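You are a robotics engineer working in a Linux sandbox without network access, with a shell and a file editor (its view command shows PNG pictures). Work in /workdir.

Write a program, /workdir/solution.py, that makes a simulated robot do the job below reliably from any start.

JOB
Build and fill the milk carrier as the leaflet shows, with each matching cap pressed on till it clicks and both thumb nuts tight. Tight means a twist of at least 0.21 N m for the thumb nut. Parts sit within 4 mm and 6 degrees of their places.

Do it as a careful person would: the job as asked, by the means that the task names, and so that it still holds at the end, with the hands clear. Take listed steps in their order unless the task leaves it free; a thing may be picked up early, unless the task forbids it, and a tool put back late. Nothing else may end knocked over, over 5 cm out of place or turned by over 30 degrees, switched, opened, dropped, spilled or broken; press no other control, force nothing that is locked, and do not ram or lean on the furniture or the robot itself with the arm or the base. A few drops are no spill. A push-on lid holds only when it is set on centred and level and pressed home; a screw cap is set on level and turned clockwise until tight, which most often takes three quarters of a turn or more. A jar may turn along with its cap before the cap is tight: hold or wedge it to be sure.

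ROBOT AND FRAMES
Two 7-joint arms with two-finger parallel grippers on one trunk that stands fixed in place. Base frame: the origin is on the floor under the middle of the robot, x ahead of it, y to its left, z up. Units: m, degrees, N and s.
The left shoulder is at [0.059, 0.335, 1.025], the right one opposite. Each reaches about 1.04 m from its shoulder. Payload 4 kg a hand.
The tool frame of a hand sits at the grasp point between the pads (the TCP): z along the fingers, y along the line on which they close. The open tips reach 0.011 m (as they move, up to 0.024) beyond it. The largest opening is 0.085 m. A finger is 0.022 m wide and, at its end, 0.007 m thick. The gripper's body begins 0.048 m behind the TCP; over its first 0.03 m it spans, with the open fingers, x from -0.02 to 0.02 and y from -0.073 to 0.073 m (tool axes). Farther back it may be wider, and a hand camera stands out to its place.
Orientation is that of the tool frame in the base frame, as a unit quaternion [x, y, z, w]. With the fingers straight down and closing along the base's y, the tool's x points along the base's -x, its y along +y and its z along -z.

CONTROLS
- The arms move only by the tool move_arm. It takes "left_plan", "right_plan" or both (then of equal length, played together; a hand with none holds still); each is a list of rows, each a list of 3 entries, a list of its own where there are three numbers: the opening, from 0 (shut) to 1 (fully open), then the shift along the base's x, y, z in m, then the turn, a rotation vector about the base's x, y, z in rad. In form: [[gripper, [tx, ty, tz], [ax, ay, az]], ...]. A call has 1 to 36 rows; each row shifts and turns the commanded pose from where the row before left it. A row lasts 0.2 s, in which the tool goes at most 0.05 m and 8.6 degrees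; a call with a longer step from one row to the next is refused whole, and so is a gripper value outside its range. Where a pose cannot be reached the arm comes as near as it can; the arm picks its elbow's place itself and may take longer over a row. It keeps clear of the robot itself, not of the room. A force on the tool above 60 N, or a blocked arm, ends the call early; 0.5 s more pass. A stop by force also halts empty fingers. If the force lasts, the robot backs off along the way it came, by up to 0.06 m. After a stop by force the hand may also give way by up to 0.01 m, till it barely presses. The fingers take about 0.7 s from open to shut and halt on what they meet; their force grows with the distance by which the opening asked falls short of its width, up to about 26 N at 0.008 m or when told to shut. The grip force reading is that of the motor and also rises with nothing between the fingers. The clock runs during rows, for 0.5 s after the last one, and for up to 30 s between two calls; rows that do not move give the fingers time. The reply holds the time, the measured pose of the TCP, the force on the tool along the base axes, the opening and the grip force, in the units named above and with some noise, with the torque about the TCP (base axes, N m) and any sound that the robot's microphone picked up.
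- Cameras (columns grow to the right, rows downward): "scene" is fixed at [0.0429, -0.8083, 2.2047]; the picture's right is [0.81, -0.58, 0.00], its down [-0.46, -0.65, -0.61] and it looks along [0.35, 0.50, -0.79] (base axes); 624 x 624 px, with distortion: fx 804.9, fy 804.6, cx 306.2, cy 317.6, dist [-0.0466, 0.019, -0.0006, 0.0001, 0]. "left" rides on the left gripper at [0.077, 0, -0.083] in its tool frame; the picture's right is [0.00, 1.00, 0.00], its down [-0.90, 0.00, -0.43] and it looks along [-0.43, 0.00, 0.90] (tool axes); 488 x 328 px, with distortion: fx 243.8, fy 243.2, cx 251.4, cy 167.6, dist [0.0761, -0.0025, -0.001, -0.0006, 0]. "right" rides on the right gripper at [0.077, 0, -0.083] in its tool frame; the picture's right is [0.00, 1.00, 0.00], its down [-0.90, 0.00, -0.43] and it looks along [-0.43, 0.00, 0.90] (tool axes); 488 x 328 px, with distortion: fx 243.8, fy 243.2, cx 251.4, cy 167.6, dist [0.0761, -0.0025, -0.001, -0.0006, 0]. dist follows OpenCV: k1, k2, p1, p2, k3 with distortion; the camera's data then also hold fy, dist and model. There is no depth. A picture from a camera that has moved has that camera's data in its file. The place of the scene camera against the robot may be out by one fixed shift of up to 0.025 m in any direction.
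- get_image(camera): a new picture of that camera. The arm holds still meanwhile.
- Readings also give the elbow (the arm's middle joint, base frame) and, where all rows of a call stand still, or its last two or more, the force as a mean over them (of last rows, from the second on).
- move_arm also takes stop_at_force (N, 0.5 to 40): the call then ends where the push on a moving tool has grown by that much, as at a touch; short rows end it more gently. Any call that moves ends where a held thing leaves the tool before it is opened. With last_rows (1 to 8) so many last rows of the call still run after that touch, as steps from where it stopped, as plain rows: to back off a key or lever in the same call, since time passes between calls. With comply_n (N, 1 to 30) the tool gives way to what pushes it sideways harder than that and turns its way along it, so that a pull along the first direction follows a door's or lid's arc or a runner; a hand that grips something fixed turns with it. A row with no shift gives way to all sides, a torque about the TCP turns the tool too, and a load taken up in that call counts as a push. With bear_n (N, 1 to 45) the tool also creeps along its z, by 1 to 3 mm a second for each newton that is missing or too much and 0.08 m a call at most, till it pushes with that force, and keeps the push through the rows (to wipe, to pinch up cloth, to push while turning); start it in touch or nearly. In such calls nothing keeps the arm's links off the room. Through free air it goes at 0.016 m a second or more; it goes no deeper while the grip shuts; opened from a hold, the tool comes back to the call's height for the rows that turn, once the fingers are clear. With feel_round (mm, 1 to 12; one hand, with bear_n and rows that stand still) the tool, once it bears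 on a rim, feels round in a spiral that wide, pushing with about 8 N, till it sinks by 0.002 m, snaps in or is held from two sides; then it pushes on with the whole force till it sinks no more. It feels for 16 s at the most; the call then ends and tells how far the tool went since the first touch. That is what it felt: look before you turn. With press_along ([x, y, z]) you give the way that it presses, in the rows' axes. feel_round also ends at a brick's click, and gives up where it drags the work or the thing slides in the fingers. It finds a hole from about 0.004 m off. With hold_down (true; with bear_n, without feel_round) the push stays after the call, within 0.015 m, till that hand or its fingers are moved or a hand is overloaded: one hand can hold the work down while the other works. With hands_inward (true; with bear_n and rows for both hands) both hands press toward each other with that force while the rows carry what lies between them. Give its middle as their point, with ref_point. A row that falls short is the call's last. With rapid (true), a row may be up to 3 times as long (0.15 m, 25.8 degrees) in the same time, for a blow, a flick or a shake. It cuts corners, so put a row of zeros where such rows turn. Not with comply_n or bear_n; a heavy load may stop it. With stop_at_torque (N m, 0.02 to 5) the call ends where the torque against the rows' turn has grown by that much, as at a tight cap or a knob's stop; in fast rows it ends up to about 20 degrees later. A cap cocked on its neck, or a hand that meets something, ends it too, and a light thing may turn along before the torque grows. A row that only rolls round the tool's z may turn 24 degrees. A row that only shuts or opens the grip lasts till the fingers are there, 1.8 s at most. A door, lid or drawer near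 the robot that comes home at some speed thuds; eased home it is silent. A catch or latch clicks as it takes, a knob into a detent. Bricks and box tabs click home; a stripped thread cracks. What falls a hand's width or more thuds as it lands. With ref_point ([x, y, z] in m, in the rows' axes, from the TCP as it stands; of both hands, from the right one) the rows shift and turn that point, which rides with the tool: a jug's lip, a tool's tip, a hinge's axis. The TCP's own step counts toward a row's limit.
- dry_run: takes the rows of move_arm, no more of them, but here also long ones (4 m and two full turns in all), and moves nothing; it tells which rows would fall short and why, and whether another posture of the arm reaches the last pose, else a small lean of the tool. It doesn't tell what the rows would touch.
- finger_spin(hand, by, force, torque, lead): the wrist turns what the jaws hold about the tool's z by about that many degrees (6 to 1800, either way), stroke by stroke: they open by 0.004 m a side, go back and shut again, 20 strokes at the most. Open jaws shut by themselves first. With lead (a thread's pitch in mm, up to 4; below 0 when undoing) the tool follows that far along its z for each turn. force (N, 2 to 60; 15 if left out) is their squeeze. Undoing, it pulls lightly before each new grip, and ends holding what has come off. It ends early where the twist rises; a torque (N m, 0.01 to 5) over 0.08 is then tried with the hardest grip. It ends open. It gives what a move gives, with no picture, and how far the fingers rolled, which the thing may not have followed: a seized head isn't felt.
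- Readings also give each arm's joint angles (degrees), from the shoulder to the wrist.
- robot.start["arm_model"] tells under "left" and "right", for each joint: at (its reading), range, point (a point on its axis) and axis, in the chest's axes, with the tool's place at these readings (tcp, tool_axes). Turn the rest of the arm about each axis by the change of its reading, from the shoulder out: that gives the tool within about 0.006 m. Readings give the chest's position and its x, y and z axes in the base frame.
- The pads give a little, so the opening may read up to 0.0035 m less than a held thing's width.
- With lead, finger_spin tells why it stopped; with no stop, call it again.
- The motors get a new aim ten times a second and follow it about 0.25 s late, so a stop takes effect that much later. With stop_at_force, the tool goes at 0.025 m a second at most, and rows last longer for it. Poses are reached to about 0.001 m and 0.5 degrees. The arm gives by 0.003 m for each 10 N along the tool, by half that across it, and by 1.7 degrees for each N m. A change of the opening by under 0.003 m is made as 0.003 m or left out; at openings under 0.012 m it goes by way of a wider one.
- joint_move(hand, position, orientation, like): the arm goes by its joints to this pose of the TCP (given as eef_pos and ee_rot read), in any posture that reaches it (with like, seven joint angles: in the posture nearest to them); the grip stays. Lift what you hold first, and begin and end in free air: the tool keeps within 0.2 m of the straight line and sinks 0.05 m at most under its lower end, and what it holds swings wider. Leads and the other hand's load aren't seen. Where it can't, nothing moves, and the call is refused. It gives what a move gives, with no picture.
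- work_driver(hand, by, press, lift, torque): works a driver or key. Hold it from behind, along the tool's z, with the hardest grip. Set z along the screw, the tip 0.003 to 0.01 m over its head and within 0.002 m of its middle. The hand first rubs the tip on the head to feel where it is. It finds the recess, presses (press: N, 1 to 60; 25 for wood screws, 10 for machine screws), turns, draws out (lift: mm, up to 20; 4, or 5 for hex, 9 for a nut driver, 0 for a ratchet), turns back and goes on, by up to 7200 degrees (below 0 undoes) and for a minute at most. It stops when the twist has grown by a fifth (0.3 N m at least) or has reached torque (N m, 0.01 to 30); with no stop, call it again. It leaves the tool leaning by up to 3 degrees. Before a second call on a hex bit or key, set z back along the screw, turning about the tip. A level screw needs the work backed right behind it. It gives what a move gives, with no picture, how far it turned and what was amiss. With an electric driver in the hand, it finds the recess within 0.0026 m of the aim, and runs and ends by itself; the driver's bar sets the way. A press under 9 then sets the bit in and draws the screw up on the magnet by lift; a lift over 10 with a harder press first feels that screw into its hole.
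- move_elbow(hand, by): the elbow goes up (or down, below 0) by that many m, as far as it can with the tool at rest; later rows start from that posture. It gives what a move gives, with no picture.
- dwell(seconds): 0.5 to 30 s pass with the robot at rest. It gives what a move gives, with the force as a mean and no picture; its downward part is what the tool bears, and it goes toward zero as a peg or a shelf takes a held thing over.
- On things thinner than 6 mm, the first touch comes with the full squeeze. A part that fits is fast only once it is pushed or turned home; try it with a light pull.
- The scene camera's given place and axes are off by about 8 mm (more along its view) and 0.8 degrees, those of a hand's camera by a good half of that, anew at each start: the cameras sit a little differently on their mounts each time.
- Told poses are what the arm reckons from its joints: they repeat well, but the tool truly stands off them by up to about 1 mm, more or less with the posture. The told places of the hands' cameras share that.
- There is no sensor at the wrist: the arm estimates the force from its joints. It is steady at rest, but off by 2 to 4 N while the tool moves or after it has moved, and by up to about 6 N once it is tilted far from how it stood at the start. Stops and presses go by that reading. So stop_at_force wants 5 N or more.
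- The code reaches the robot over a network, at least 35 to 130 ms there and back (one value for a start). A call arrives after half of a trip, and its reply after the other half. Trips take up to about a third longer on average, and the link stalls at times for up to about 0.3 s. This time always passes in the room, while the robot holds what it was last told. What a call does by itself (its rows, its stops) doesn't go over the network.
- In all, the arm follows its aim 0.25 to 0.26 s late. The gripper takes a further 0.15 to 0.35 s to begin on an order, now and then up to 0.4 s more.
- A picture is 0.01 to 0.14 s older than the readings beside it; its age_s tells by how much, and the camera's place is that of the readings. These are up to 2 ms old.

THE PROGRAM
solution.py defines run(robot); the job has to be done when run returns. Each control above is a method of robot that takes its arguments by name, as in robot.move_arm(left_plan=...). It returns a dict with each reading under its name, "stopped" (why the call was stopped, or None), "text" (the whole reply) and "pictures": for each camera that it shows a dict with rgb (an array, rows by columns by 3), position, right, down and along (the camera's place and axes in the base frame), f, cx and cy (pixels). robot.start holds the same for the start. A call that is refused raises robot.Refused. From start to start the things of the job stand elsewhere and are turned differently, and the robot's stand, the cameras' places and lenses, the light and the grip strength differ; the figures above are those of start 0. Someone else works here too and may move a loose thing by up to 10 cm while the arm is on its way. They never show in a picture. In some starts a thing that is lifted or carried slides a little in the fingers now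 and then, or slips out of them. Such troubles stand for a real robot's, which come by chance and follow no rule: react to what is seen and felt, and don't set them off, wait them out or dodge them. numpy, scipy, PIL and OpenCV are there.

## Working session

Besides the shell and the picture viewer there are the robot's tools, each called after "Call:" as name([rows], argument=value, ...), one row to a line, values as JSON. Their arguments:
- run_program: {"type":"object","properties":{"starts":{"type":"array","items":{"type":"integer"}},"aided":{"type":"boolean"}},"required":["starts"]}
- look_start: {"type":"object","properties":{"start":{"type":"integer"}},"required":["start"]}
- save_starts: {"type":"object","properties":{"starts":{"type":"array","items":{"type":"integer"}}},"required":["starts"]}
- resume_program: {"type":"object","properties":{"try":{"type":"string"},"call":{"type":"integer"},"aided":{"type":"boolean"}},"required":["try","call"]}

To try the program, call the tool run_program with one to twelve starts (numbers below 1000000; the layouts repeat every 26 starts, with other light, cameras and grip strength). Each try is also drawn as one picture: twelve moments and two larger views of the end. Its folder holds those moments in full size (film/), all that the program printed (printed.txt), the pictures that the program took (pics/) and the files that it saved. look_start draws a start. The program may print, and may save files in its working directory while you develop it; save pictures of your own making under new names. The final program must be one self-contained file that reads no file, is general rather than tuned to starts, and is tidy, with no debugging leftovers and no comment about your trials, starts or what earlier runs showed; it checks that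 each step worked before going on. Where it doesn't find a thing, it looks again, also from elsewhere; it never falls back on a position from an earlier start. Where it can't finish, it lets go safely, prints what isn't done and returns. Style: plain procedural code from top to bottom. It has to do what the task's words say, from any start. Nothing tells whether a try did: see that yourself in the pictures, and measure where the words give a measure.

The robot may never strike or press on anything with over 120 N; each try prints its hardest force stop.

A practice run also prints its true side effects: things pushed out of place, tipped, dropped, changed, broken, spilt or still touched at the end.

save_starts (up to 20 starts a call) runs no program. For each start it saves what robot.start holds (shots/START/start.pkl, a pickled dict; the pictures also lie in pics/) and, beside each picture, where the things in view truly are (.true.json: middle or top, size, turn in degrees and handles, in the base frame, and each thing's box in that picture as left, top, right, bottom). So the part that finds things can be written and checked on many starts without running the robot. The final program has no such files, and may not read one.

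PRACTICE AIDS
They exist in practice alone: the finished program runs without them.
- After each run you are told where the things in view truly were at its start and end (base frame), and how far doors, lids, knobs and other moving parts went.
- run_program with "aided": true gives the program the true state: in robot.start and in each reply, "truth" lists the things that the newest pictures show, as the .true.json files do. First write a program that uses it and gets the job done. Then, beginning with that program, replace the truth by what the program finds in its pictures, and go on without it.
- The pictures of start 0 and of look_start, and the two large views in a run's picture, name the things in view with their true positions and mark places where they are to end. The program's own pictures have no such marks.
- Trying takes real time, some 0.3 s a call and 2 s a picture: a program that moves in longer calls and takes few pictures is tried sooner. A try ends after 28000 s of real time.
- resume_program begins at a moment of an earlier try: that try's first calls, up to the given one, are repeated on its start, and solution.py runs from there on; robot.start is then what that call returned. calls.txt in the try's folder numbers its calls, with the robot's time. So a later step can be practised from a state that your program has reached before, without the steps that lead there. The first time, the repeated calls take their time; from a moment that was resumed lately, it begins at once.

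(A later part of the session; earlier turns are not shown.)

```bash
cd /workdir && for s in 176 163 179 180 181 182 183 186 187; do echo $s $(grep -c snap runs/039_start$s/log.txt) $(grep -c "torque asked" runs/039_start$s/log.txt); done; cat src/d_plan.py
```

```text
176 4 3
163 4 3
179 4 3
180 4 3
181 4 3
182 4 3
183 4 3
186 4 3
187 4 3


# ---------------------------------------------------------------- planning

# A way to hold a thing: its width between the pads, the room left on each side of it, the height of the finger tips on it,
# the places along it, the hand's leans and its turns against the thing, how far it is lifted straight up,
# the frame on the thing in which all this is measured, and how awkward the hold is.
Hold = namedtuple("Hold", "width spare height places leans turns lift face cost", defaults=((0,), range(-40, 46, 5), (0,), 0.012, np.eye(4), 0.0))
HOLDS = {"end board": [Hold(0.01, 0.004, height, (-0.034, -0.029, -0.024, 0.024, 0.029, 0.034), range(-30, 31, 3), (0, 180), 0.024, cost=cost)
                       for height, cost in ((0.112, 0), (0.124, 0.002), (0.133, 0.009))],
         "long divider": [Hold(0.012, 0.004, 0.037, (-0.045, -0.012, -0.006, 0, 0.006, 0.012, 0.045), range(-30, 31, 3), lift=0.022)],
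         "side board": [Hold(0.008, 0.004, 0.04, np.arange(-0.04, 0.041, 0.01), lift=0.022)],
         "short divider": [Hold(0.006, 0.003, 0.03, (-0.03, -0.024, 0.024, 0.03), lift=0.022)],
         "block": [Hold(0.026, 0.006, 0.074), Hold(0.053, 0.005, 0.078, turns=(90,))],
         "bottle": [Hold(0.033, 0.007, 0.121)],
         "cap": [Hold(0.04, 0.007, 0.002)],
         "nut": [Hold(0.028, 0.007, 0.002)],
         "bar": [Hold(0.017, 0.004, 0.002, np.arange(-0.06, 0.061, 0.02))],
         "floor": [Hold(0.006, 0.01, ROD_TOP - 0.022, turns=(0, 30, -30))]}
# The parts by which a thing that has fallen over can be pinched, and along which of its axes.
PINCHES = {of_kind: [(KINDS[of_kind]["boxes"][0], axis) for axis in "yz"] for of_kind in PLAIN}
PINCHES.update({"end board": [(box(-0.04, 0.04, -0.005, 0.005, 0.079, 0.16), "y"), (box(-0.083, 0.083, -0.005, 0.011, 0, 0.071), "y"),
                              (box(-0.063, 0.063, 0.005, 0.011, 0, 0.071), "z")]
                + [(box(x - 0.0115, x + 0.0115, -0.005, 0.005, -0.026, 0), "x") for x in (-0.04, 0.04)],
                "block": [(box(-0.0265, 0.0265, -0.013, 0.013, 0, 0.098), axis) for axis in "yx"],
                "bottle": [(box(-0.009, 0.009, -0.027, 0.027, 0.02, 0.09), "y")],
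                "cap": [(box(-0.009, 0.009, -0.02, 0.02, 0, 0.016), "y"), (box(-0.02, 0.02, -0.009, 0.009, 0, 0.016), "z")],
                "nut": [(box(-0.009, 0.009, -0.014, 0.014, 0.006, 0.016), "y"), (box(-0.014, 0.014, -0.007, 0.007, 0, 0.016), "z")]})
CRUISE, HOVER, RAKE = TABLE + 0.16, 0.04, 0.07


def obstacles(side):
    """The boxes of the things that a hand doesn't hold, and of the other hand."""
    idle = HANDS[other(side)]
    return np.concatenate([boxes_but(HANDS[side]["holds"]), frame_of(idle["aim"]) @ hand_boxes(idle["opening"])])


def outline_of(side):
    """The boxes of a hand and of what it holds, in its tool frame."""
    hand = HANDS[side]
    if not hand["holds"]:
        return hand_boxes(hand["opening"])
    return np.concatenate([hand_boxes(hand["hold"].width), hand["grip"] @ model_of(hand["holds"])["boxes"]])


def room(poses, outline, fixed, far=0.03):
    poses = np.atleast_2d(poses)
    return np.concatenate([[]] + [gaps(frames_of(poses[first:first + 200])[:, None] @ outline, fixed, far) for first in range(0, len(poses), 200)])


def lowest(poses, outline):
    return lowest_of(frames_of(poses)[:, None] @ outline)


def within_reach(side, pose, margin=0.012):
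    """The pose, leaned and shifted sideways as little as it takes to bring it well within reach."""
    steps = np.diag([0.01, 0.01, 0, 0, 2 * DEG, 2 * DEG])
    for _ in range(60):
        trials = pose + np.vstack([np.zeros(6), steps, -steps])
        best = np.argmax(np.minimum(limits(side, trials) - margin, 0).sum(0))
        if best == 0:
            break
        pose = trials[best]
    return pose


def strain(side, path, outline, fixed):
    """By how much a path leaves the arm's reach or comes nearer to things than its ends make it; and the same if it is to get clear of them before it goes sideways."""
    poses = np.vstack([path[0], between(path, 0.012, 4 * DEG)])
    free, inside = room(poses, outline, fixed, 0.02), reach(side, poses)
    gain = 0.04 * gone(poses * [1, 1, 1, 0.3, 0.3, 0.3]) + np.outer([0, 0.4], gone(poses * (1 - UP)))
    needed = np.minimum(np.minimum(free[0] + gain, free[-1] + gain[:, -1:] - gain), 0.02) - 0.002
    return np.maximum(needed - free, 0) + np.maximum(min(inside[0], inside[-1], 0) - 0.001 - inside, 0)


def route(side, goal):
    """The corners of a way to the goal: up above the loose things, across and down again."""
    def cost_of(via):
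        return (strain(side, [start, *via, goal], outline, fixed) * [[5], [1]]).sum()

    start, outline, fixed = HANDS[side]["aim"], outline_of(side), obstacles(side)
    corners = np.array([start, (start + goal) / 2, goal])
    if (np.linalg.norm((goal - start)[:2]) < 0.04 or lowest(corners, outline).min() > CRUISE) and cost_of([]) < 0.001:
        return [goal]
    best, least = None, np.inf
    for height in CRUISE + np.array([0, 0.045, 0.075, 0.11, 0.15]):
        via = corners
        for _ in range(2):
            via = np.array([within_reach(side, pose + UP * max(0, height - low)) for pose, low in zip(via, lowest(via, outline))])
        cost = cost_of(via)
        if cost < least:
            best, least = via, cost
        if least < 0.001:
            break
    for attempt in range(400):
        if least < 0.001 + 0.00005 * attempt:
            break
        via = best + DICE.normal(size=(3, 6)) * [0.02, 0.02, 0.02, 0.15, 0.06, 0.06] * DICE.choice([0, 0, 0.3, 1, 2.5], (3, 1))
        cost = cost_of(via) + 5 * np.maximum(CRUISE - 0.005 - lowest(via[1], outline)[0], 0)
        if cost < least:
            best, least = via, cost
    if strain(side, [start, *best, goal], outline, fixed)[0].max() > 0.004:
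        raise Blocked("no clear way for the " + side + " hand")
    return [*best, goal]


def lowered(poses, outline, fixed, needed):
    """The poses at the least heights at which they have the room needed, and how far that is above their heights over the bare table."""
    poses = poses + UP * (TABLE + needed - lowest(poses, outline))[:, None]
    blocked, rise = np.flatnonzero(room(poses, outline, fixed, needed.max()) < needed), np.zeros(len(poses))
    rise[blocked] = 0.32
    for step in 0.32 / 2 ** np.arange(1, 7):
        rise[blocked] -= step * (room(poses[blocked] + UP * (rise[blocked, None] - step), outline, fixed, needed.max()) >= needed[blocked])
    return poses + UP * rise[:, None], rise


def hazard(places, rise):
    """How badly a thing would fare if it slipped there: worse from high up, worse on top of others, worst near the table's edge."""
    inside = placed(np.linalg.inv(THINGS["table"]["at"]), places)[:, 0]
    return 1 + 4 * (rise > 0) + rise / 0.04 + (np.maximum(0.11 - inside, 0) / 0.022) ** 2


def cheapest(places, costs, first, last):
    """The numbers of the nodes on the cheapest way through a grid with these places and costs per length; None if there is none."""
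    number = np.arange(costs.size).reshape(costs.shape)
    pairs = [(number[1:], number[:-1]), (number[:, 1:], number[:, :-1]), (number[1:, 1:], number[:-1, :-1]), (number[1:, :-1], number[:-1, 1:])]
    a, b = (np.concatenate([pair[k].ravel() for pair in pairs]) for k in (0, 1))
    weights = np.linalg.norm(places[a] - places[b], axis=1) * (costs.flat[a] + costs.flat[b])
    before = dijkstra(csr_matrix((weights + 1e-9, (a, b)), (costs.size,) * 2), False, last, True)[1]
    nodes = [first]
    while nodes[-1] not in (last, -9999):
        nodes.append(before[nodes[-1]])
    return nodes if nodes[-1] == last else None


def low_route(side, goal):
    """Poses that lead a loaded hand to the goal as low as is clear, and where it can over the open table; None if there are none."""
    start, outline, fixed = HANDS[side]["aim"], outline_of(side), obstacles(side)
    across = np.array([*unit(np.cross(UP[:3], (goal - start)[:3])), 0, 0, 0])
    grid = np.vstack([start, between([start, goal], 0.02, 6 * DEG)])[:, None] + np.arange(-12, 13)[:, None] * 0.02 * across
    poses, ends = grid.reshape(-1, 6), np.array([start, goal])
    away = np.linalg.norm((poses[:, None] - ends) * [1, 1, 0, 0.1, 0.1, 0.1], axis=2)
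    margin = 0.023 + 0.1 * model_of(HANDS[side]["holds"])["radius"]
    poses, rise = lowered(poses, outline, fixed, np.minimum((room(ends, outline, fixed) - 0.001 + 0.3 * away).min(1), margin))
    costs = hazard((frames_of(poses) @ HANDS[side]["grip"])[:, :3, 3], rise) + np.maximum(0.01 - reach(side, poses), 0) * 1000
    nodes = cheapest(poses[:, :3], np.where(rise < 0.32, costs, np.inf).reshape(grid.shape[:2]), 12, len(poses) - 13)
    if nodes is None:
        return None
    path = np.vstack([start, poses[nodes], goal])
    path[2:-2, :2] = (path[1:-3, :2] + 2 * path[2:-2, :2] + path[3:-1, :2]) / 4
    way = gone(path * [1, 1, 0, 1, 1, 1])
    path[1:-1, 2] = (path[:, 2] - 5 * np.maximum(np.abs(way[1:-1, None] - way) - 0.015, 0)).max(1)
    path[2:-2] = [pose if reach(side, pose)[0] > 0.002 else within_reach(side, pose, 0.003) for pose in path[2:-2]]
    return path if strain(side, path, outline, fixed)[0].max() < 0.006 else None


def tips_at(where, lean, opening):
    """The tool frame with the finger tips at this frame's origin, pointing down and leaning toward its x."""
    return where @ frame(tilt=(0, -lean)) @ DOWN @ frame(z=-tip_of(opening))


def grips_of(hold, leans=None):
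    """Tool frames in the thing's own frame, and how awkward each is."""
    frames, costs = [], []
    for turn, place, lean in itertools.product(hold.turns, hold.places, np.array(hold.leans if leans is None else leans) * DEG):
        tips = hold.height + (0.011 if hold.height < 0.01 else 0.004) * abs(np.sin(lean))
        frames.append(tips_at(hold.face @ frame(place, 0, tips, turn * DEG), lean, hold.width))
        costs.append(0.006 * abs(lean - 5 * DEG) + 0.04 * abs(place) + 0.003 * (turn == 90) + hold.cost)
    return np.array(frames), np.array(costs) + DICE.normal(size=len(costs)) * 0.001 * min(STATE["misses"], 3)


def odd_holds(of_kind):
    """Holds from all sides and at several depths on the parts by which a thing can be pinched."""
    holds, leans, heart = [], np.arange(-45, 46, 15), KINDS[of_kind]["boxes"][:, :3, 3].mean(0)
    for (part, axis), quarter in itertools.product(PINCHES[of_kind], range(4)):
        face = {"x": frame(yaw=90 * DEG), "y": frame(), "z": frame(tilt=(90 * DEG, 0))}[axis] @ frame(tilt=(0, quarter * 90 * DEG))
        long, half, high = np.abs(face[:3, :3].T @ part[:3, :3]).sum(1)
        face[:3, 3] = part[:3, 3] - high * face[:3, 2]
        depths = [depth for depth in (0.024, 0.012, 2 * high - 0.002, 2 * high - 0.0035) if depth <= min(0.024, 2 * high + 0.007)]
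        places = np.linspace(0.006 - long, long - 0.006, 2 * int(np.ceil(long / 0.022)) + 1) if long > 0.016 else [0]
        for depth, place, turn in itertools.product(depths, places, (0, 180)):
            cost = 0.002 + 0.04 * np.linalg.norm(part[:3, 3] - heart) + 0.00003 / min(depth, 2 * high)
            hold = Hold(2 * half, min(0.004, WIDEST / 2 - half), 2 * high - depth, [place], leans[np.abs(leans) < (20 if depth < 0.011 else 50)], [turn], 0.02, face, cost)
            clear = gaps(grips_of(hold)[0][:, None] @ hand_boxes(hold.width + 0.004), KINDS[of_kind]["boxes"]) > 0.0012
            holds += [hold._replace(leans=hold.leans[clear])] * int(clear.any())
    return holds


def turns_of(of_kind):
    """The turns about the upright after which a thing looks the same."""
    step = KINDS[of_kind]["symmetry"] or 15 * DEG
    return np.array([frame(yaw=yaw) for yaw in np.arange(0, 2 * np.pi - 0.01, step)])


def backed(where, distance):
    """Tool frames drawn back along their fingers."""
    return where @ frame(z=-distance)


def rate(side, hold, paths, release, fixed):
    """How well a hand can follow each path of tool frames with the thing, and open and draw back at its frame number `release`."""
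    width, spare = hold[:2]
    shape = paths.shape[:-3]
    paths = paths.reshape(-1, *paths.shape[-3:])
    frames = np.concatenate([paths, paths[:, [release]], backed(paths[:, [release]], 0.02), backed(paths[:, [release]], HOVER)], 1)
    poses = poses_of(side, frames).reshape(len(paths), -1, 6)
    inside = reach(side, poses.reshape(-1, 6)).reshape(len(paths), -1).min(1) - (np.ptp(poses[..., 3], axis=1) > np.pi)
    merit, good = np.full(len(paths), -np.inf), np.flatnonzero(inside > 0)
    if len(good):
        free = np.minimum(room(poses[good, :-3].reshape(-1, 6), hand_boxes(width), fixed, 0.01).reshape(len(good), -1).min(1),
                          room(poses[good, -3:].reshape(-1, 6), hand_boxes(width + 2 * spare), fixed, 0.01).reshape(len(good), -1).min(1))
        roll = np.abs(poses[good, 0, 3] - azimuth(side, poses[good, 0]))
        merit[good] = np.where(free > 0.0015, np.minimum(free, 0.007) + 0.25 * np.minimum(inside[good], 0.02) - 0.0006 * roll, -np.inf)
    return merit.reshape(shape)


def plan(of_kind, where, ways, fixed, leans=None, holds=None):
    """The best hand and grip to take a thing and lead it along one of the ways (lists of its frames); None if there is none."""
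    same, best = turns_of(of_kind), None
    ways = np.concatenate([np.array(way) @ same[:, None] for way in ways])
    for side, hold in itertools.product(STATE["sides"], holds or HOLDS[of_kind]):
        grips, costs = grips_of(hold, leans)
        starts = np.array([where, frame(z=hold.lift) @ where]) @ same[:, None]
        taking = rate(side, hold, starts @ grips[:, None, None], 0, fixed)
        useful = np.flatnonzero(np.isfinite(taking.max(1)))
        if len(useful):
            giving = rate(side, hold, ways @ grips[useful, None, None], -1, fixed)
            merit = taking[useful].max(1) + giving.max(1) - costs[useful]
            i = np.argmax(merit)
            if merit[i] > (best["merit"] if best else -np.inf):
                turn = same[np.argmax(taking[useful[i]])]
                best = {"merit": merit[i], "side": side, "hold": hold, "grip": turn @ grips[useful[i]],
                        "way": ways[np.argmax(giving[i])] @ np.linalg.inv(turn)}
    return best


def grasps(of_kind, where, fixed, holds, sides):
    """The grips by which these hands can take a thing there or leave it there, best first; with no place given, all of them."""
    found = []
    for side, hold in itertools.product(sides, holds):
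        grips, costs = grips_of(hold)
        grips = turns_of(of_kind)[:, None] @ grips
        ease = np.zeros(grips.shape[:2]) if where is None else rate(side, hold, np.array([where, frame(z=hold.lift) @ where]) @ grips[:, :, None], 0, fixed)
        found += [{"merit": ease[i, j] - costs[j], "side": side, "hold": hold, "grip": grips[i, j]} for i, j in np.argwhere(np.isfinite(ease))]
    return sorted(found, key=lambda grasp: -grasp["merit"])


def swept_by(grasp):
    """The boxes that a hand fills as it comes wide open to a thing in the other hand, shuts on it and leaves it, in the thing's frame."""
    shut, wide = hand_boxes(grasp["hold"].width), hand_boxes(opened_for(grasp["hold"]))
    return grasp["grip"] @ np.concatenate([shut, wide, frame(z=-HOVER / 2) @ wide, frame(z=-HOVER) @ wide])


def opened_for(hold):
    return min(hold.width + 0.02, WIDEST)


def meeting_costs(frames, giver, taker, start):
    """How awkward and how hazardous it is to pass a thing at each of the frames; infinite where the arms can't."""
    wrists = {grasp["side"]: backed(frames @ grasp["grip"], WRIST)[:, :3, 3] for grasp in (giver, taker)}
    good = ((wrists["left"] - wrists["right"])[:, 1] > 0.28) & (np.minimum(*wrists.values()) > [0.25, -9, TABLE + 0.06]).all(1)
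    costs = hazard(frames[:, :3, 3], 2 * (frames[:, 2, 3] - TABLE))
    for grasp, first, weight in ((giver, pose_of(giver["side"], start @ giver["grip"]), 10), (taker, parking(taker["side"]), 3)):
        poses, drawn = (poses_of(grasp["side"], backed(frames @ grasp["grip"], distance)) for distance in (0, HOVER))
        inside = np.minimum(reach(grasp["side"], poses), reach(grasp["side"], drawn))
        good &= inside > 0.025
        costs += weight * np.linalg.norm((poses - first) * [1, 1, 1, 0.15, 0.15, 0.15], axis=1) - 60 * np.minimum(inside, 0.06)
    return np.where(good, costs, np.inf)


def meeting_place(giver, taker, start, fixed):
    """A frame for a thing, low over the table and not far from its start, at which both hands can hold it; None if there is none."""
    frames = random_frames(DICE.uniform([0.4, -0.5, TABLE + 0.05], [0.85, 0.5, TABLE + 0.32], (40000, 3)))
    boxes = np.concatenate([swept_by(giver), swept_by(taker)])
    for spread in (0.03, 0.02, 0.02, 0.01, 0):
        costs = meeting_costs(frames, giver, taker, start)
        clear = (where for where in frames[np.argsort(costs)[:min(np.isfinite(costs).sum(), 400)]] if gaps((where @ boxes)[None], fixed)[0] > 0.025)
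        best = list(itertools.islice(clear, 6))
        if not best or not spread:
            return best[0] if best else None
        frames = np.array(best + [moved(where, DICE.normal(size=6) * spread * np.repeat([1, 5], 3)) for where in best * 50])


def plan_passes(giver, start, stages, fixed):
    """Grips, one from each stage, by which a held thing is passed from hand to hand, each with the frame at which the hands meet; None if there are none."""
    if not stages:
        return []
    takers = [taker for taker in stages[0] if taker["side"] != giver["side"]]
    takers = [takers[i] for i in sorted(DICE.permutation(len(takers))[:600])]
    takers = (taker for taker in takers if gaps(swept_by(taker)[None], swept_by(giver), 0.003)[0] > 0.0025)
    for taker in itertools.islice(takers, 0, 12, 4):
        meeting = meeting_place(giver, taker, start, fixed)
        rest = None if meeting is None else plan_passes(taker, meeting, stages[1:], fixed)
        if rest is not None:
            return [dict(taker, meeting=meeting), *rest]
    return None


def plan_seating(of_kind, where, seats, floor, fixed):
    """A plan that brings a part to one of the seats. A nut needs an upright hand, to be turned."""
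    ways = [floor @ np.array(way) for seat in seats for way in ways_to(of_kind, seat)]
    return plan(of_kind, where, ways, fixed, (0,) if of_kind == "nut" else None)


def ways_to(of_kind, seat):
    """The ways by which a part goes to its seat, as frames on the carrier's floor."""
    if of_kind == "end board":
        return [[seat @ frame(0, 0.02, 0.055), seat @ frame(z=0.028), seat]]
    if of_kind in ("long divider", "side board"):
        inward = frame(-0.45 * seat[0, 3], 0, 0.1)
        return [[inward @ seat @ frame(yaw=yaw), seat @ frame(z=0.094), seat] for yaw in (-28 * DEG, 28 * DEG)]
    return [[seat @ frame(z={"cap": 0.055, "bar": 0.05, "nut": 0.028}.get(of_kind, 0.094)), seat]]


BOTTLE_SEATS = [(x, y, "red" if x * y > 0 else "green") for x in (-0.0355, 0.0355) for y in (0.0505, -0.0505)]
SEATS = {"end board": [frame(0, -0.091), frame(0, 0.091, yaw=np.pi)],
         "long divider": [frame(yaw=90 * DEG)],
         "side board": [frame(x, yaw=90 * DEG) for x in (0.069, -0.069)],
         "short divider": [frame(0, y) for y in (-0.018, 0.018)],
         "block": [frame(x) for x in (0.0355, -0.0355)],
         "bottle": [frame(x, y) for x, y, _ in BOTTLE_SEATS],
         "cap": [frame(x, y, 0.128) for x, y, _ in BOTTLE_SEATS],
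         "bar": [frame(z=0.16, yaw=90 * DEG)],
         "nut": [frame(0, y, 0.1815) for y in (-ROD, ROD)]}
```

```bash
cd /workdir && cat src/e_look.py
```

```text
# ---------------------------------------------------------------- going places and looking

def is_held(side):
    return -0.005 < reading(side, "opening") - HANDS[side]["hold"].width < 0.008 and reading(side, "opening") > 0.002


def check_held(side):
    name = HANDS[side]["holds"]
    if name and not is_held(side):
        HANDS[side]["holds"] = None
        raise Dropped(name, side)


def comfort(side, angles):
    """How far each posture keeps the elbow from the wall, the joints from their ends and from lining up, and the elbow from lying far over."""
    _, points, axes = linkage(side, angles)
    sizes, over = np.abs(angles), np.abs(np.arcsin(axes[:, 3, 2])) / DEG
    margins = np.column_stack([[158, 120, 158, 180, 158, 114, 160] - sizes, sizes[:, 1] - 5, sizes[:, 5] - 8 - 0.8 * over, 46 - over])
    return np.minimum(-placed(np.linalg.inv(STATE["wall"]), points[:, 3])[:, 1] - 0.11, 0.2 * DEG * margins.min(1))


def swing_elbow(side, postures):
    """Go through the postures with the tool at rest. Returns whether the arm did."""
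    robot, where = STATE["robot"], frame_of(HANDS[side]["aim"])
    pose = {"position": where[:3, 3].tolist(), "orientation": Rotation.from_matrix(where[:3, :3]).as_quat().tolist()}
    try:
        return not any(take_reply(robot.joint_move(hand=side, like=like, **pose))["stopped"] for like in postures.tolist())
    except robot.Refused:
        return False


def mind_elbow(side, path):
    """Swing the elbow round if the path would else lead the arm into an awkward posture. Returns how many steps the arm can then go."""
    swings = [np.tile(reading(side, "joint angles"), (2, 1))]
    for _ in range(12):
        swings.append(stepped(side, swings[-1], tool(side), np.array([-10, 10]) * DEG))
    postures = [np.concatenate(swings)]
    for goal in frames_of(path[:60]):
        postures.append(stepped(side, postures[-1], goal))
    ease = np.minimum(comfort(side, np.concatenate(postures)), 0.03).reshape(len(postures), -1, 2)
    worst, barred = np.minimum.accumulate(ease[1:]), np.minimum.accumulate(ease[0]) < min(ease[0, 0, 0], 0) - 0.002
    merit = np.average(worst, 0, 0.93 ** np.arange(len(worst))) - 0.0005 * np.arange(13)[:, None] - barred
    far, way = np.unravel_index(np.argmax(merit), merit.shape) if worst[-1, 0, 0] < 0 else (0, 0)
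    if not swing_elbow(side, np.array(swings)[1:far + 1, way]):
        far = 0
        if worst[0, 0, 0] < min(ease[0, 0, 0], -0.035):
            raise Blocked(f"no room for the {side} elbow")
    return int(np.clip(np.sum(worst[:, far, way] > min(ease[0, far, way], 0) - 0.006), 1, 12 if worst[-1, far, way] < 0.03 else 36))


def follow(side, path):
    """Go along the path, stretch by stretch. Returns why the arm was stopped, or None."""
    stopped = None
    while len(path) and not stopped:
        count = mind_elbow(side, path)
        check_held(side)
        stopped, path = play({side: np.vstack([HANDS[side]["aim"], path[:count]])}), path[count:]
    check_held(side)
    return stopped


def path_to(side, goal):
    """The steps to a pose: brisk ones for an empty hand, short ones for a loaded hand, so that a thing that slips isn't flung."""
    hand = HANDS[side]
    if not hand["holds"]:
        return between([hand["aim"], *np.repeat(route(side, goal), 2, axis=0)])
    corners = low_route(side, goal) if gone([hand["aim"], goal] * (1 - UP))[-1] > 0.04 else None
    return evenly(np.array([hand["aim"], *route(side, goal)]) if corners is None else corners, 0.016)


def go(side, goal, opening=None):
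    """Travel to a pose through free air."""
    if opening is not None:
        HANDS[side]["opening"] = opening
    for _ in range(3):
        stopped = follow(side, path_to(side, goal))
        if not stopped:
            if not HANDS[side]["holds"]:
                HANDS[side]["aim"] = goal + 0.3 * (pose_of(side, tool(side), goal[3]) - goal)
            return
        move(side, within_reach(side, HANDS[side]["aim"] + 0.02 * UP), step=0.01)
    raise Trouble(f"the {side} arm was held up: {stopped}")


def choose_parking(table):
    """Let the arms wait well apart, the left one as near the wall as is safe."""
    spare = -placed(np.linalg.inv(table), HANDS["left"]["shoulder"])[1] - 0.21
    HANDS["left"]["heading"] = yaw_of(table) + np.clip(spare / 0.41, -12 * DEG, 20 * DEG)
    HANDS["right"]["heading"] = yaw_of(table) - 20 * DEG


def park(side):
    if np.abs(HANDS[side]["aim"] - parking(side)).max() > 0.02:
        go(side, parking(side))


def travel(side, goal, opening=None):
    park(other(side))
    go(side, goal, opening)


def viewpoint(side, target, distance, heading, roll, lean, above):
    """The pose nearest to the wanted one from which a hand's camera has the target so far above its middle, and how far off it is."""
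    options = np.array(list(itertools.product(np.arange(0, 0.2, 0.025), np.array([0, -30, 30, -60, 60]) * DEG,
                                              np.array([0, -45, 45, -90, 90]) * DEG, np.arange(-30, 41, 5) * DEG)))
    frames = frames_at(Rotation.from_euler("ZYZ", [heading, -lean, roll] + options[:, [1, 3, 2]] * [1, -1, 1])) @ DOWN
    eyes = target - (distance + options[:, :1]) * (frames[:, :3, :3] @ CAMERA_AXES @ [0, -np.sin(above), np.cos(above)])
    frames[:, :3, 3] = eyes - frames[:, :3, :3] @ CAMERA_AT
    poses, costs = poses_of(side, frames), np.abs(options) @ [6, 1, 1, 1.5]
    outline, fixed = outline_of(side), boxes_but(HANDS[side]["holds"])
    good = (reach(side, poses) > 0.004) & (lowest(poses, outline) > STATE["ceiling"])
    for i in sorted(np.flatnonzero(good), key=costs.__getitem__)[:300]:
        if room(poses[i], outline, fixed)[0] > 0.025:
            return poses[i], costs[i]
    return None, np.inf


def watch(target, distance, heading=None, roll=0.0, lean=26 * DEG, sides=None, above=0.0):
    """A list with a view of the target from the hand that does it best; empty if none can."""
    options = []
    for side in sides or STATE["sides"]:
        pose, cost = viewpoint(side, target, distance, azimuth(side, target) if heading is None else heading, roll, lean, above)
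        options.append((cost + np.linalg.norm(target - HANDS[side]["shoulder"]), side, pose))
    _, side, pose = min(options, key=lambda option: option[0])
    if pose is None:
        return []
    try:
        travel(side, pose, None if HANDS[side]["holds"] else 0.0)
    except Blocked:
        return []
    return [snap(side)]


def look_around(target, distance):
    """Views of the target from five sides, clear of the fingers."""
    side = by_distance(target, STATE["sides"])[0]
    return [view for heading, lean in np.array([(0, 14), (90, -17), (0, 43), (-90, -17), (0, -15)]) * DEG
            for view in watch(target, distance, azimuth(side, target) + heading, lean=lean, above=12 * DEG)]


def look_over_table(roll):
    return [view for y, x in itertools.product((-0.12, -0.4, -0.7, -0.95), (0.12, 0.35))
            for view in watch(placed(THINGS["table"]["at"], [x, y, 0]), 0.4, roll=roll)]


def by_distance(point, sides=SIDES):
    return sorted(sides, key=lambda side: np.linalg.norm(point[:3] - HANDS[side]["shoulder"]))


def learn_grey(views):
    for side in {view["camera"] for view in views}:
        STATE[side + " grey"] = table_grey([view for view in views if view["camera"] == side])
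    for view in views:
        view.pop("colours", None)


def scene_middle():
    """The frame on the table at which the scene camera is aimed, with x away from the robot."""
    scene = STATE["robot"].start["pictures"]["scene"]
    position, along = np.array(scene["position"]), np.array(scene["along"])
    middle = position + along * (TABLE - position[2]) / along[2]
    return frame(*middle, np.arctan2(middle[1], middle[0]))


def floor_merit(view, where):
    """How well the edges of the carrier's floor fit near a frame, and that place. The camera's mount isn't known yet, so the height is left free."""
    add_thing("floor", "floor", where)
    align("floor", [view], 0.012)
    where = THINGS["floor"]["at"]
    share = align("floor", [view], 0.012, np.insert(on_table("floor"), 2, UP, 0))[0]
    del THINGS["floor"]
    return share, where


def find_floor():
    """Look where the scene camera is aimed, and then around there, until the carrier's floor shows beyond doubt."""
    ahead, views, most, best = scene_middle(), [], 1.3, None
    for x, y, roll in ((0, 0, 0), (-0.05, 0, 60), (0, 0, -60), (-0.08, -0.15, 0), (-0.08, 0.1, 0), (0.1, 0, 0), (0, -0.3, 0)):
        target = placed(ahead, [x, y, 0])
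        for view in watch(target, 0.45, roll=roll * DEG, sides=by_distance(target)[:1], above=12 * DEG):
            views.append(view)
            for where, score in itertools.islice(candidates("floor", [view], target, 0.4, 0.01), 6):
                share, where = floor_merit(view, where)
                if score + share > most:
                    most, best = score + share, where
        if most > 1.65:
            break
    if best is None:
        raise Trouble("the carrier's floor was not found")
    add_thing("floor", "floor", best @ frame(yaw=np.pi * (np.cos(yaw_of(best) - yaw_of(ahead)) < 0)))
    return views


def find_fixed(of_kind, views, middle, radius, **options):
    """Find a large thing, with more views of where it should be if these don't show it."""
    for distance, roll in ((0.45, 0), (0.5, 40 * DEG), (0.5, -40 * DEG), (None, None)):
        found = search(of_kind, 1, views, middle, radius, span=0.012, least=0.85, **options)
        if found:
            return add_thing(of_kind, of_kind, found[0])
        views += watch(middle, distance, roll=roll) if distance else []
    raise Trouble(f"the {of_kind} was not found")


def find_loose(views):
    """Add the loose things that are still missing and that the views show. Returns whether all are known."""
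    middle = placed(THINGS["table"]["at"], [0.25, -0.55, 0])
    for of_kind, count in LOOSE.items():
        missing = [name for name in (f"{of_kind} {k + 1}" for k in range(count)) if name not in THINGS]
        for name, where in zip(missing, search(of_kind, len(missing), views, middle, 0.62, least=1.35) if missing else []):
            add_thing(name, of_kind, where)
            if of_kind in ("bottle", "cap"):
                paint = THINGS[name]["paint"] = paint_of(name, views)
                if not paint or sum(THINGS[each]["paint"] == paint for each in named(of_kind)) > 2:
                    del THINGS[name]
    return sum(thing["kind"] in LOOSE for thing in THINGS.values()) == sum(LOOSE.values())


def complete(views):
    """Look over the table from more sides until all the loose things are known."""
    for roll in (50 * DEG, -50 * DEG, None):
        if find_loose(views):
            return
        views += look_over_table(roll) if roll else []
    raise Trouble("some of the parts were not found")


def survey():
    """Find the floor, the rack and the furniture, and learn how the hands' cameras sit. Until it is seen, the wall is taken to be near."""
    THINGS.clear()
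    STATE.update(ceiling=TABLE + 0.25, sides=SIDES, wall=frame(*HANDS["left"]["shoulder"], yaw_of(scene_middle())) @ frame(y=0.15))
    for side in SIDES:
        HANDS[side]["mount"] = np.zeros(6)
        move(side, np.array([*HANDS[side]["aim"][:2], 1.04, *HANDS[side]["aim"][3:]]), parking(side), opening=0.0)
    views = find_floor()
    middle = THINGS["floor"]["at"][:3, 3]
    add_thing("table", "table", frame(*middle[:2], TABLE, yaw_of(STATE["wall"])) @ frame(-0.2, 0.5))
    STATE["sides"] = [side for side in SIDES if np.linalg.norm(middle - HANDS[side]["shoulder"]) < 0.92] or by_distance(middle)[:1]
    for side, (roll, lean) in itertools.product(STATE["sides"], ((-80, 15), (0, 26), (80, 15))):
        views += watch(middle, 0.36, roll=roll * DEG, lean=lean * DEG, sides=[side])
    views = [view for view in views if view["camera"] in STATE["sides"]]
    learn_grey(views)
    calibrate(views)
    if align("floor", views, 0.003)[0] < 0.65:
        raise Trouble("the views of the carrier's floor don't agree")
    find_fixed("rack", views, middle, 0.45, step=0.008)
    for name, of_kind, y, z in RACK:
        add_thing(name, of_kind, THINGS["rack"]["at"] @ frame(0, y, z), "rack")
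    away = THINGS["rack"]["at"][:3, 3] - middle
    ahead = frame(*middle[:2], TABLE, np.arctan2(-away[0], away[1]))
    for y in (0.12, 0.36):
        views += watch(placed(ahead, [-0.1, y, 0]), 0.45, yaw_of(ahead))
    find_fixed("table", views, placed(ahead, [-0.22, 0.58, 0]), 0.25, step=0.012, yaws=yaw_of(ahead) + np.arange(-24, 25, 1.5) * DEG)
    table = STATE["wall"] = THINGS["table"]["at"]
    choose_parking(table)
    for x, y, lean in ((0.14, -0.12, 26), (0.3, -0.15, 35), (0.3, -0.5, 35), (0.1, -0.6, 26), (0.3, -0.85, 35), (0.1, -0.9, 26)):
        views += watch(placed(table, [x, y, 0]), 0.45, yaw_of(table), lean=lean * DEG)
    learn_grey(views)
    find_fixed("leaflet", views, placed(ahead, [0.22, 0, 0]), 0.25, step=0.008, yaws=yaw_of(table) + np.arange(-30, 31, 2) * DEG)
    if align("rack", views, 0.003)[0] < 0.6 and not search_edges("rack", views, 0.05, 5 * DEG):
        raise Trouble("the boards were not found in the rack")
    STATE.update(ceiling=CRUISE, survey=views)
    complete(views)


def has_left(name, views):
    """Whether the views show neither a loose thing's colour nor its edges at its place."""
    model, where = model_of(name), THINGS[name]["at"]
    hits, shown = probe(views, [cover_map(view, movables([name])) for view in views], model["probes"][model["probes"][:, 3] == model["probes"][0, 3]],
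                        np.array([[*where[:3, 3], yaw_of(where)]]), not model["symmetry"])
    return np.mean(shown > 0) > 0.75 and hits.sum() < 0.3 * shown.sum() and not locate(name, views, (0.004,))


def search_colours(name, views, radius):
    """Look for a loose thing on the table around its last place. Returns whether it was found."""
    thing = THINGS.pop(name)
    for where in search(thing["kind"], 2, views, thing["at"][:3, 3], radius, least=1.35):
        THINGS[name] = dict(thing, at=where)
        if "paint" not in thing or paint_of(name, views) == thing["paint"]:
            return True
    THINGS[name] = thing
    return False


def look_for(name, middle, radius):
    """Look at a place from all sides for a part that may lie any way, and at what it may have pushed. Returns whether it is there."""
    of_kind = THINGS[name]["kind"]
    STATE["ceiling"] = CRUISE + 0.06 * (of_kind == "end board")
    views = look_around(middle, 0.24 if of_kind in ("cap", "nut") else 0.3)
    STATE["ceiling"] = CRUISE
    if len(views) < 2:
        return False
    if clear_of(middle[None], boxes_of(["rack"]))[0] < 0.2:
        find_leans(views, name)
    if not examine(name, views, middle, radius):
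        return False
    for each in set(neighbours(name, 0.02)) - set(members("rack")):
        locate(each, views)
    return True


def neighbours(name, distance):
    """The parts near a thing that are not yet in the carrier."""
    return [each for each, thing in THINGS.items() if each != name and thing["kind"] in SEATS and thing["on"] != "floor"
            and gaps(boxes_of([name])[None], boxes_of([each]), distance)[0] < distance]


def middle_of(name):
    return (THINGS[name]["at"] @ heart_of(name))[:3, 3]


def places_to_look(name):
    """Where a lost part may be, and how far around: below its last place, then wherever its colour shows on the table."""
    below, views = (middle_of(name) + [*middle_of(name)[:2], TABLE]) / 2, []
    yield below, 0.16
    for roll in (0, 60 * DEG):
        views += look_over_table(roll)
        for place in coloured_patches(name, views, below):
            yield place, 0.1


def find_fallen(name):
    """Find a part however it lies. If it is off the middle of the views, it is looked at once more."""
    THINGS[name]["doubts"] += 1
    for middle, radius in places_to_look(name):
        if look_for(name, middle, radius) and (np.linalg.norm(middle_of(name) - middle) < 0.07 or look_for(name, middle_of(name), 0.08)):
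            return
    raise Trouble(f"the {THINGS[name]['kind']} was not found again")


def find_again(name):
    """Look for a thing that isn't where it was. A loose one that stood upright has most likely been moved a little."""
    middle, views, thing = np.array([*THINGS[name]["at"][:2, 3], TABLE]), [], THINGS[name]
    if name == "floor":
        for rolls, radius, turn in (((0,), 0.03, 15), ((60, -60), 0.12, 35)):
            views = [view for roll in rolls for view in watch(middle, 0.42, roll=roll * DEG)]
            if search_edges(name, views, radius, turn * DEG):
                return
        raise Trouble("the carrier was not found again")
    for roll in (0, 60) if thing["kind"] in LOOSE and not thing["doubts"] and not is_astray(name) else ():
        views += watch(middle, 0.31, roll=roll * DEG)
        if search_colours(name, views, 0.15):
            THINGS[name]["doubts"] = 1
            return
    find_fallen(name)


def refresh(views):
    """Find the loose things again that the views show to have left their places. Returns whether there were any."""
    before = {name: THINGS[name]["at"] for name in loose_things()}
    gone = [name for name in before if has_left(name, views)]
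    for name in gone:
        find_again(name)
    return any(np.linalg.norm((THINGS[name]["at"] - before[name])[:3, 3]) > 0.005 for name in gone)


def locate(name, views, spans=(0.003, 0.012)):
    """Take a thing's exact place from the views. Returns whether they show it there."""
    before = THINGS[name]["at"]
    for span in spans:
        if align(name, views, span)[0] > 0.5:
            return True
        set_frame(name, before)
    return False
```

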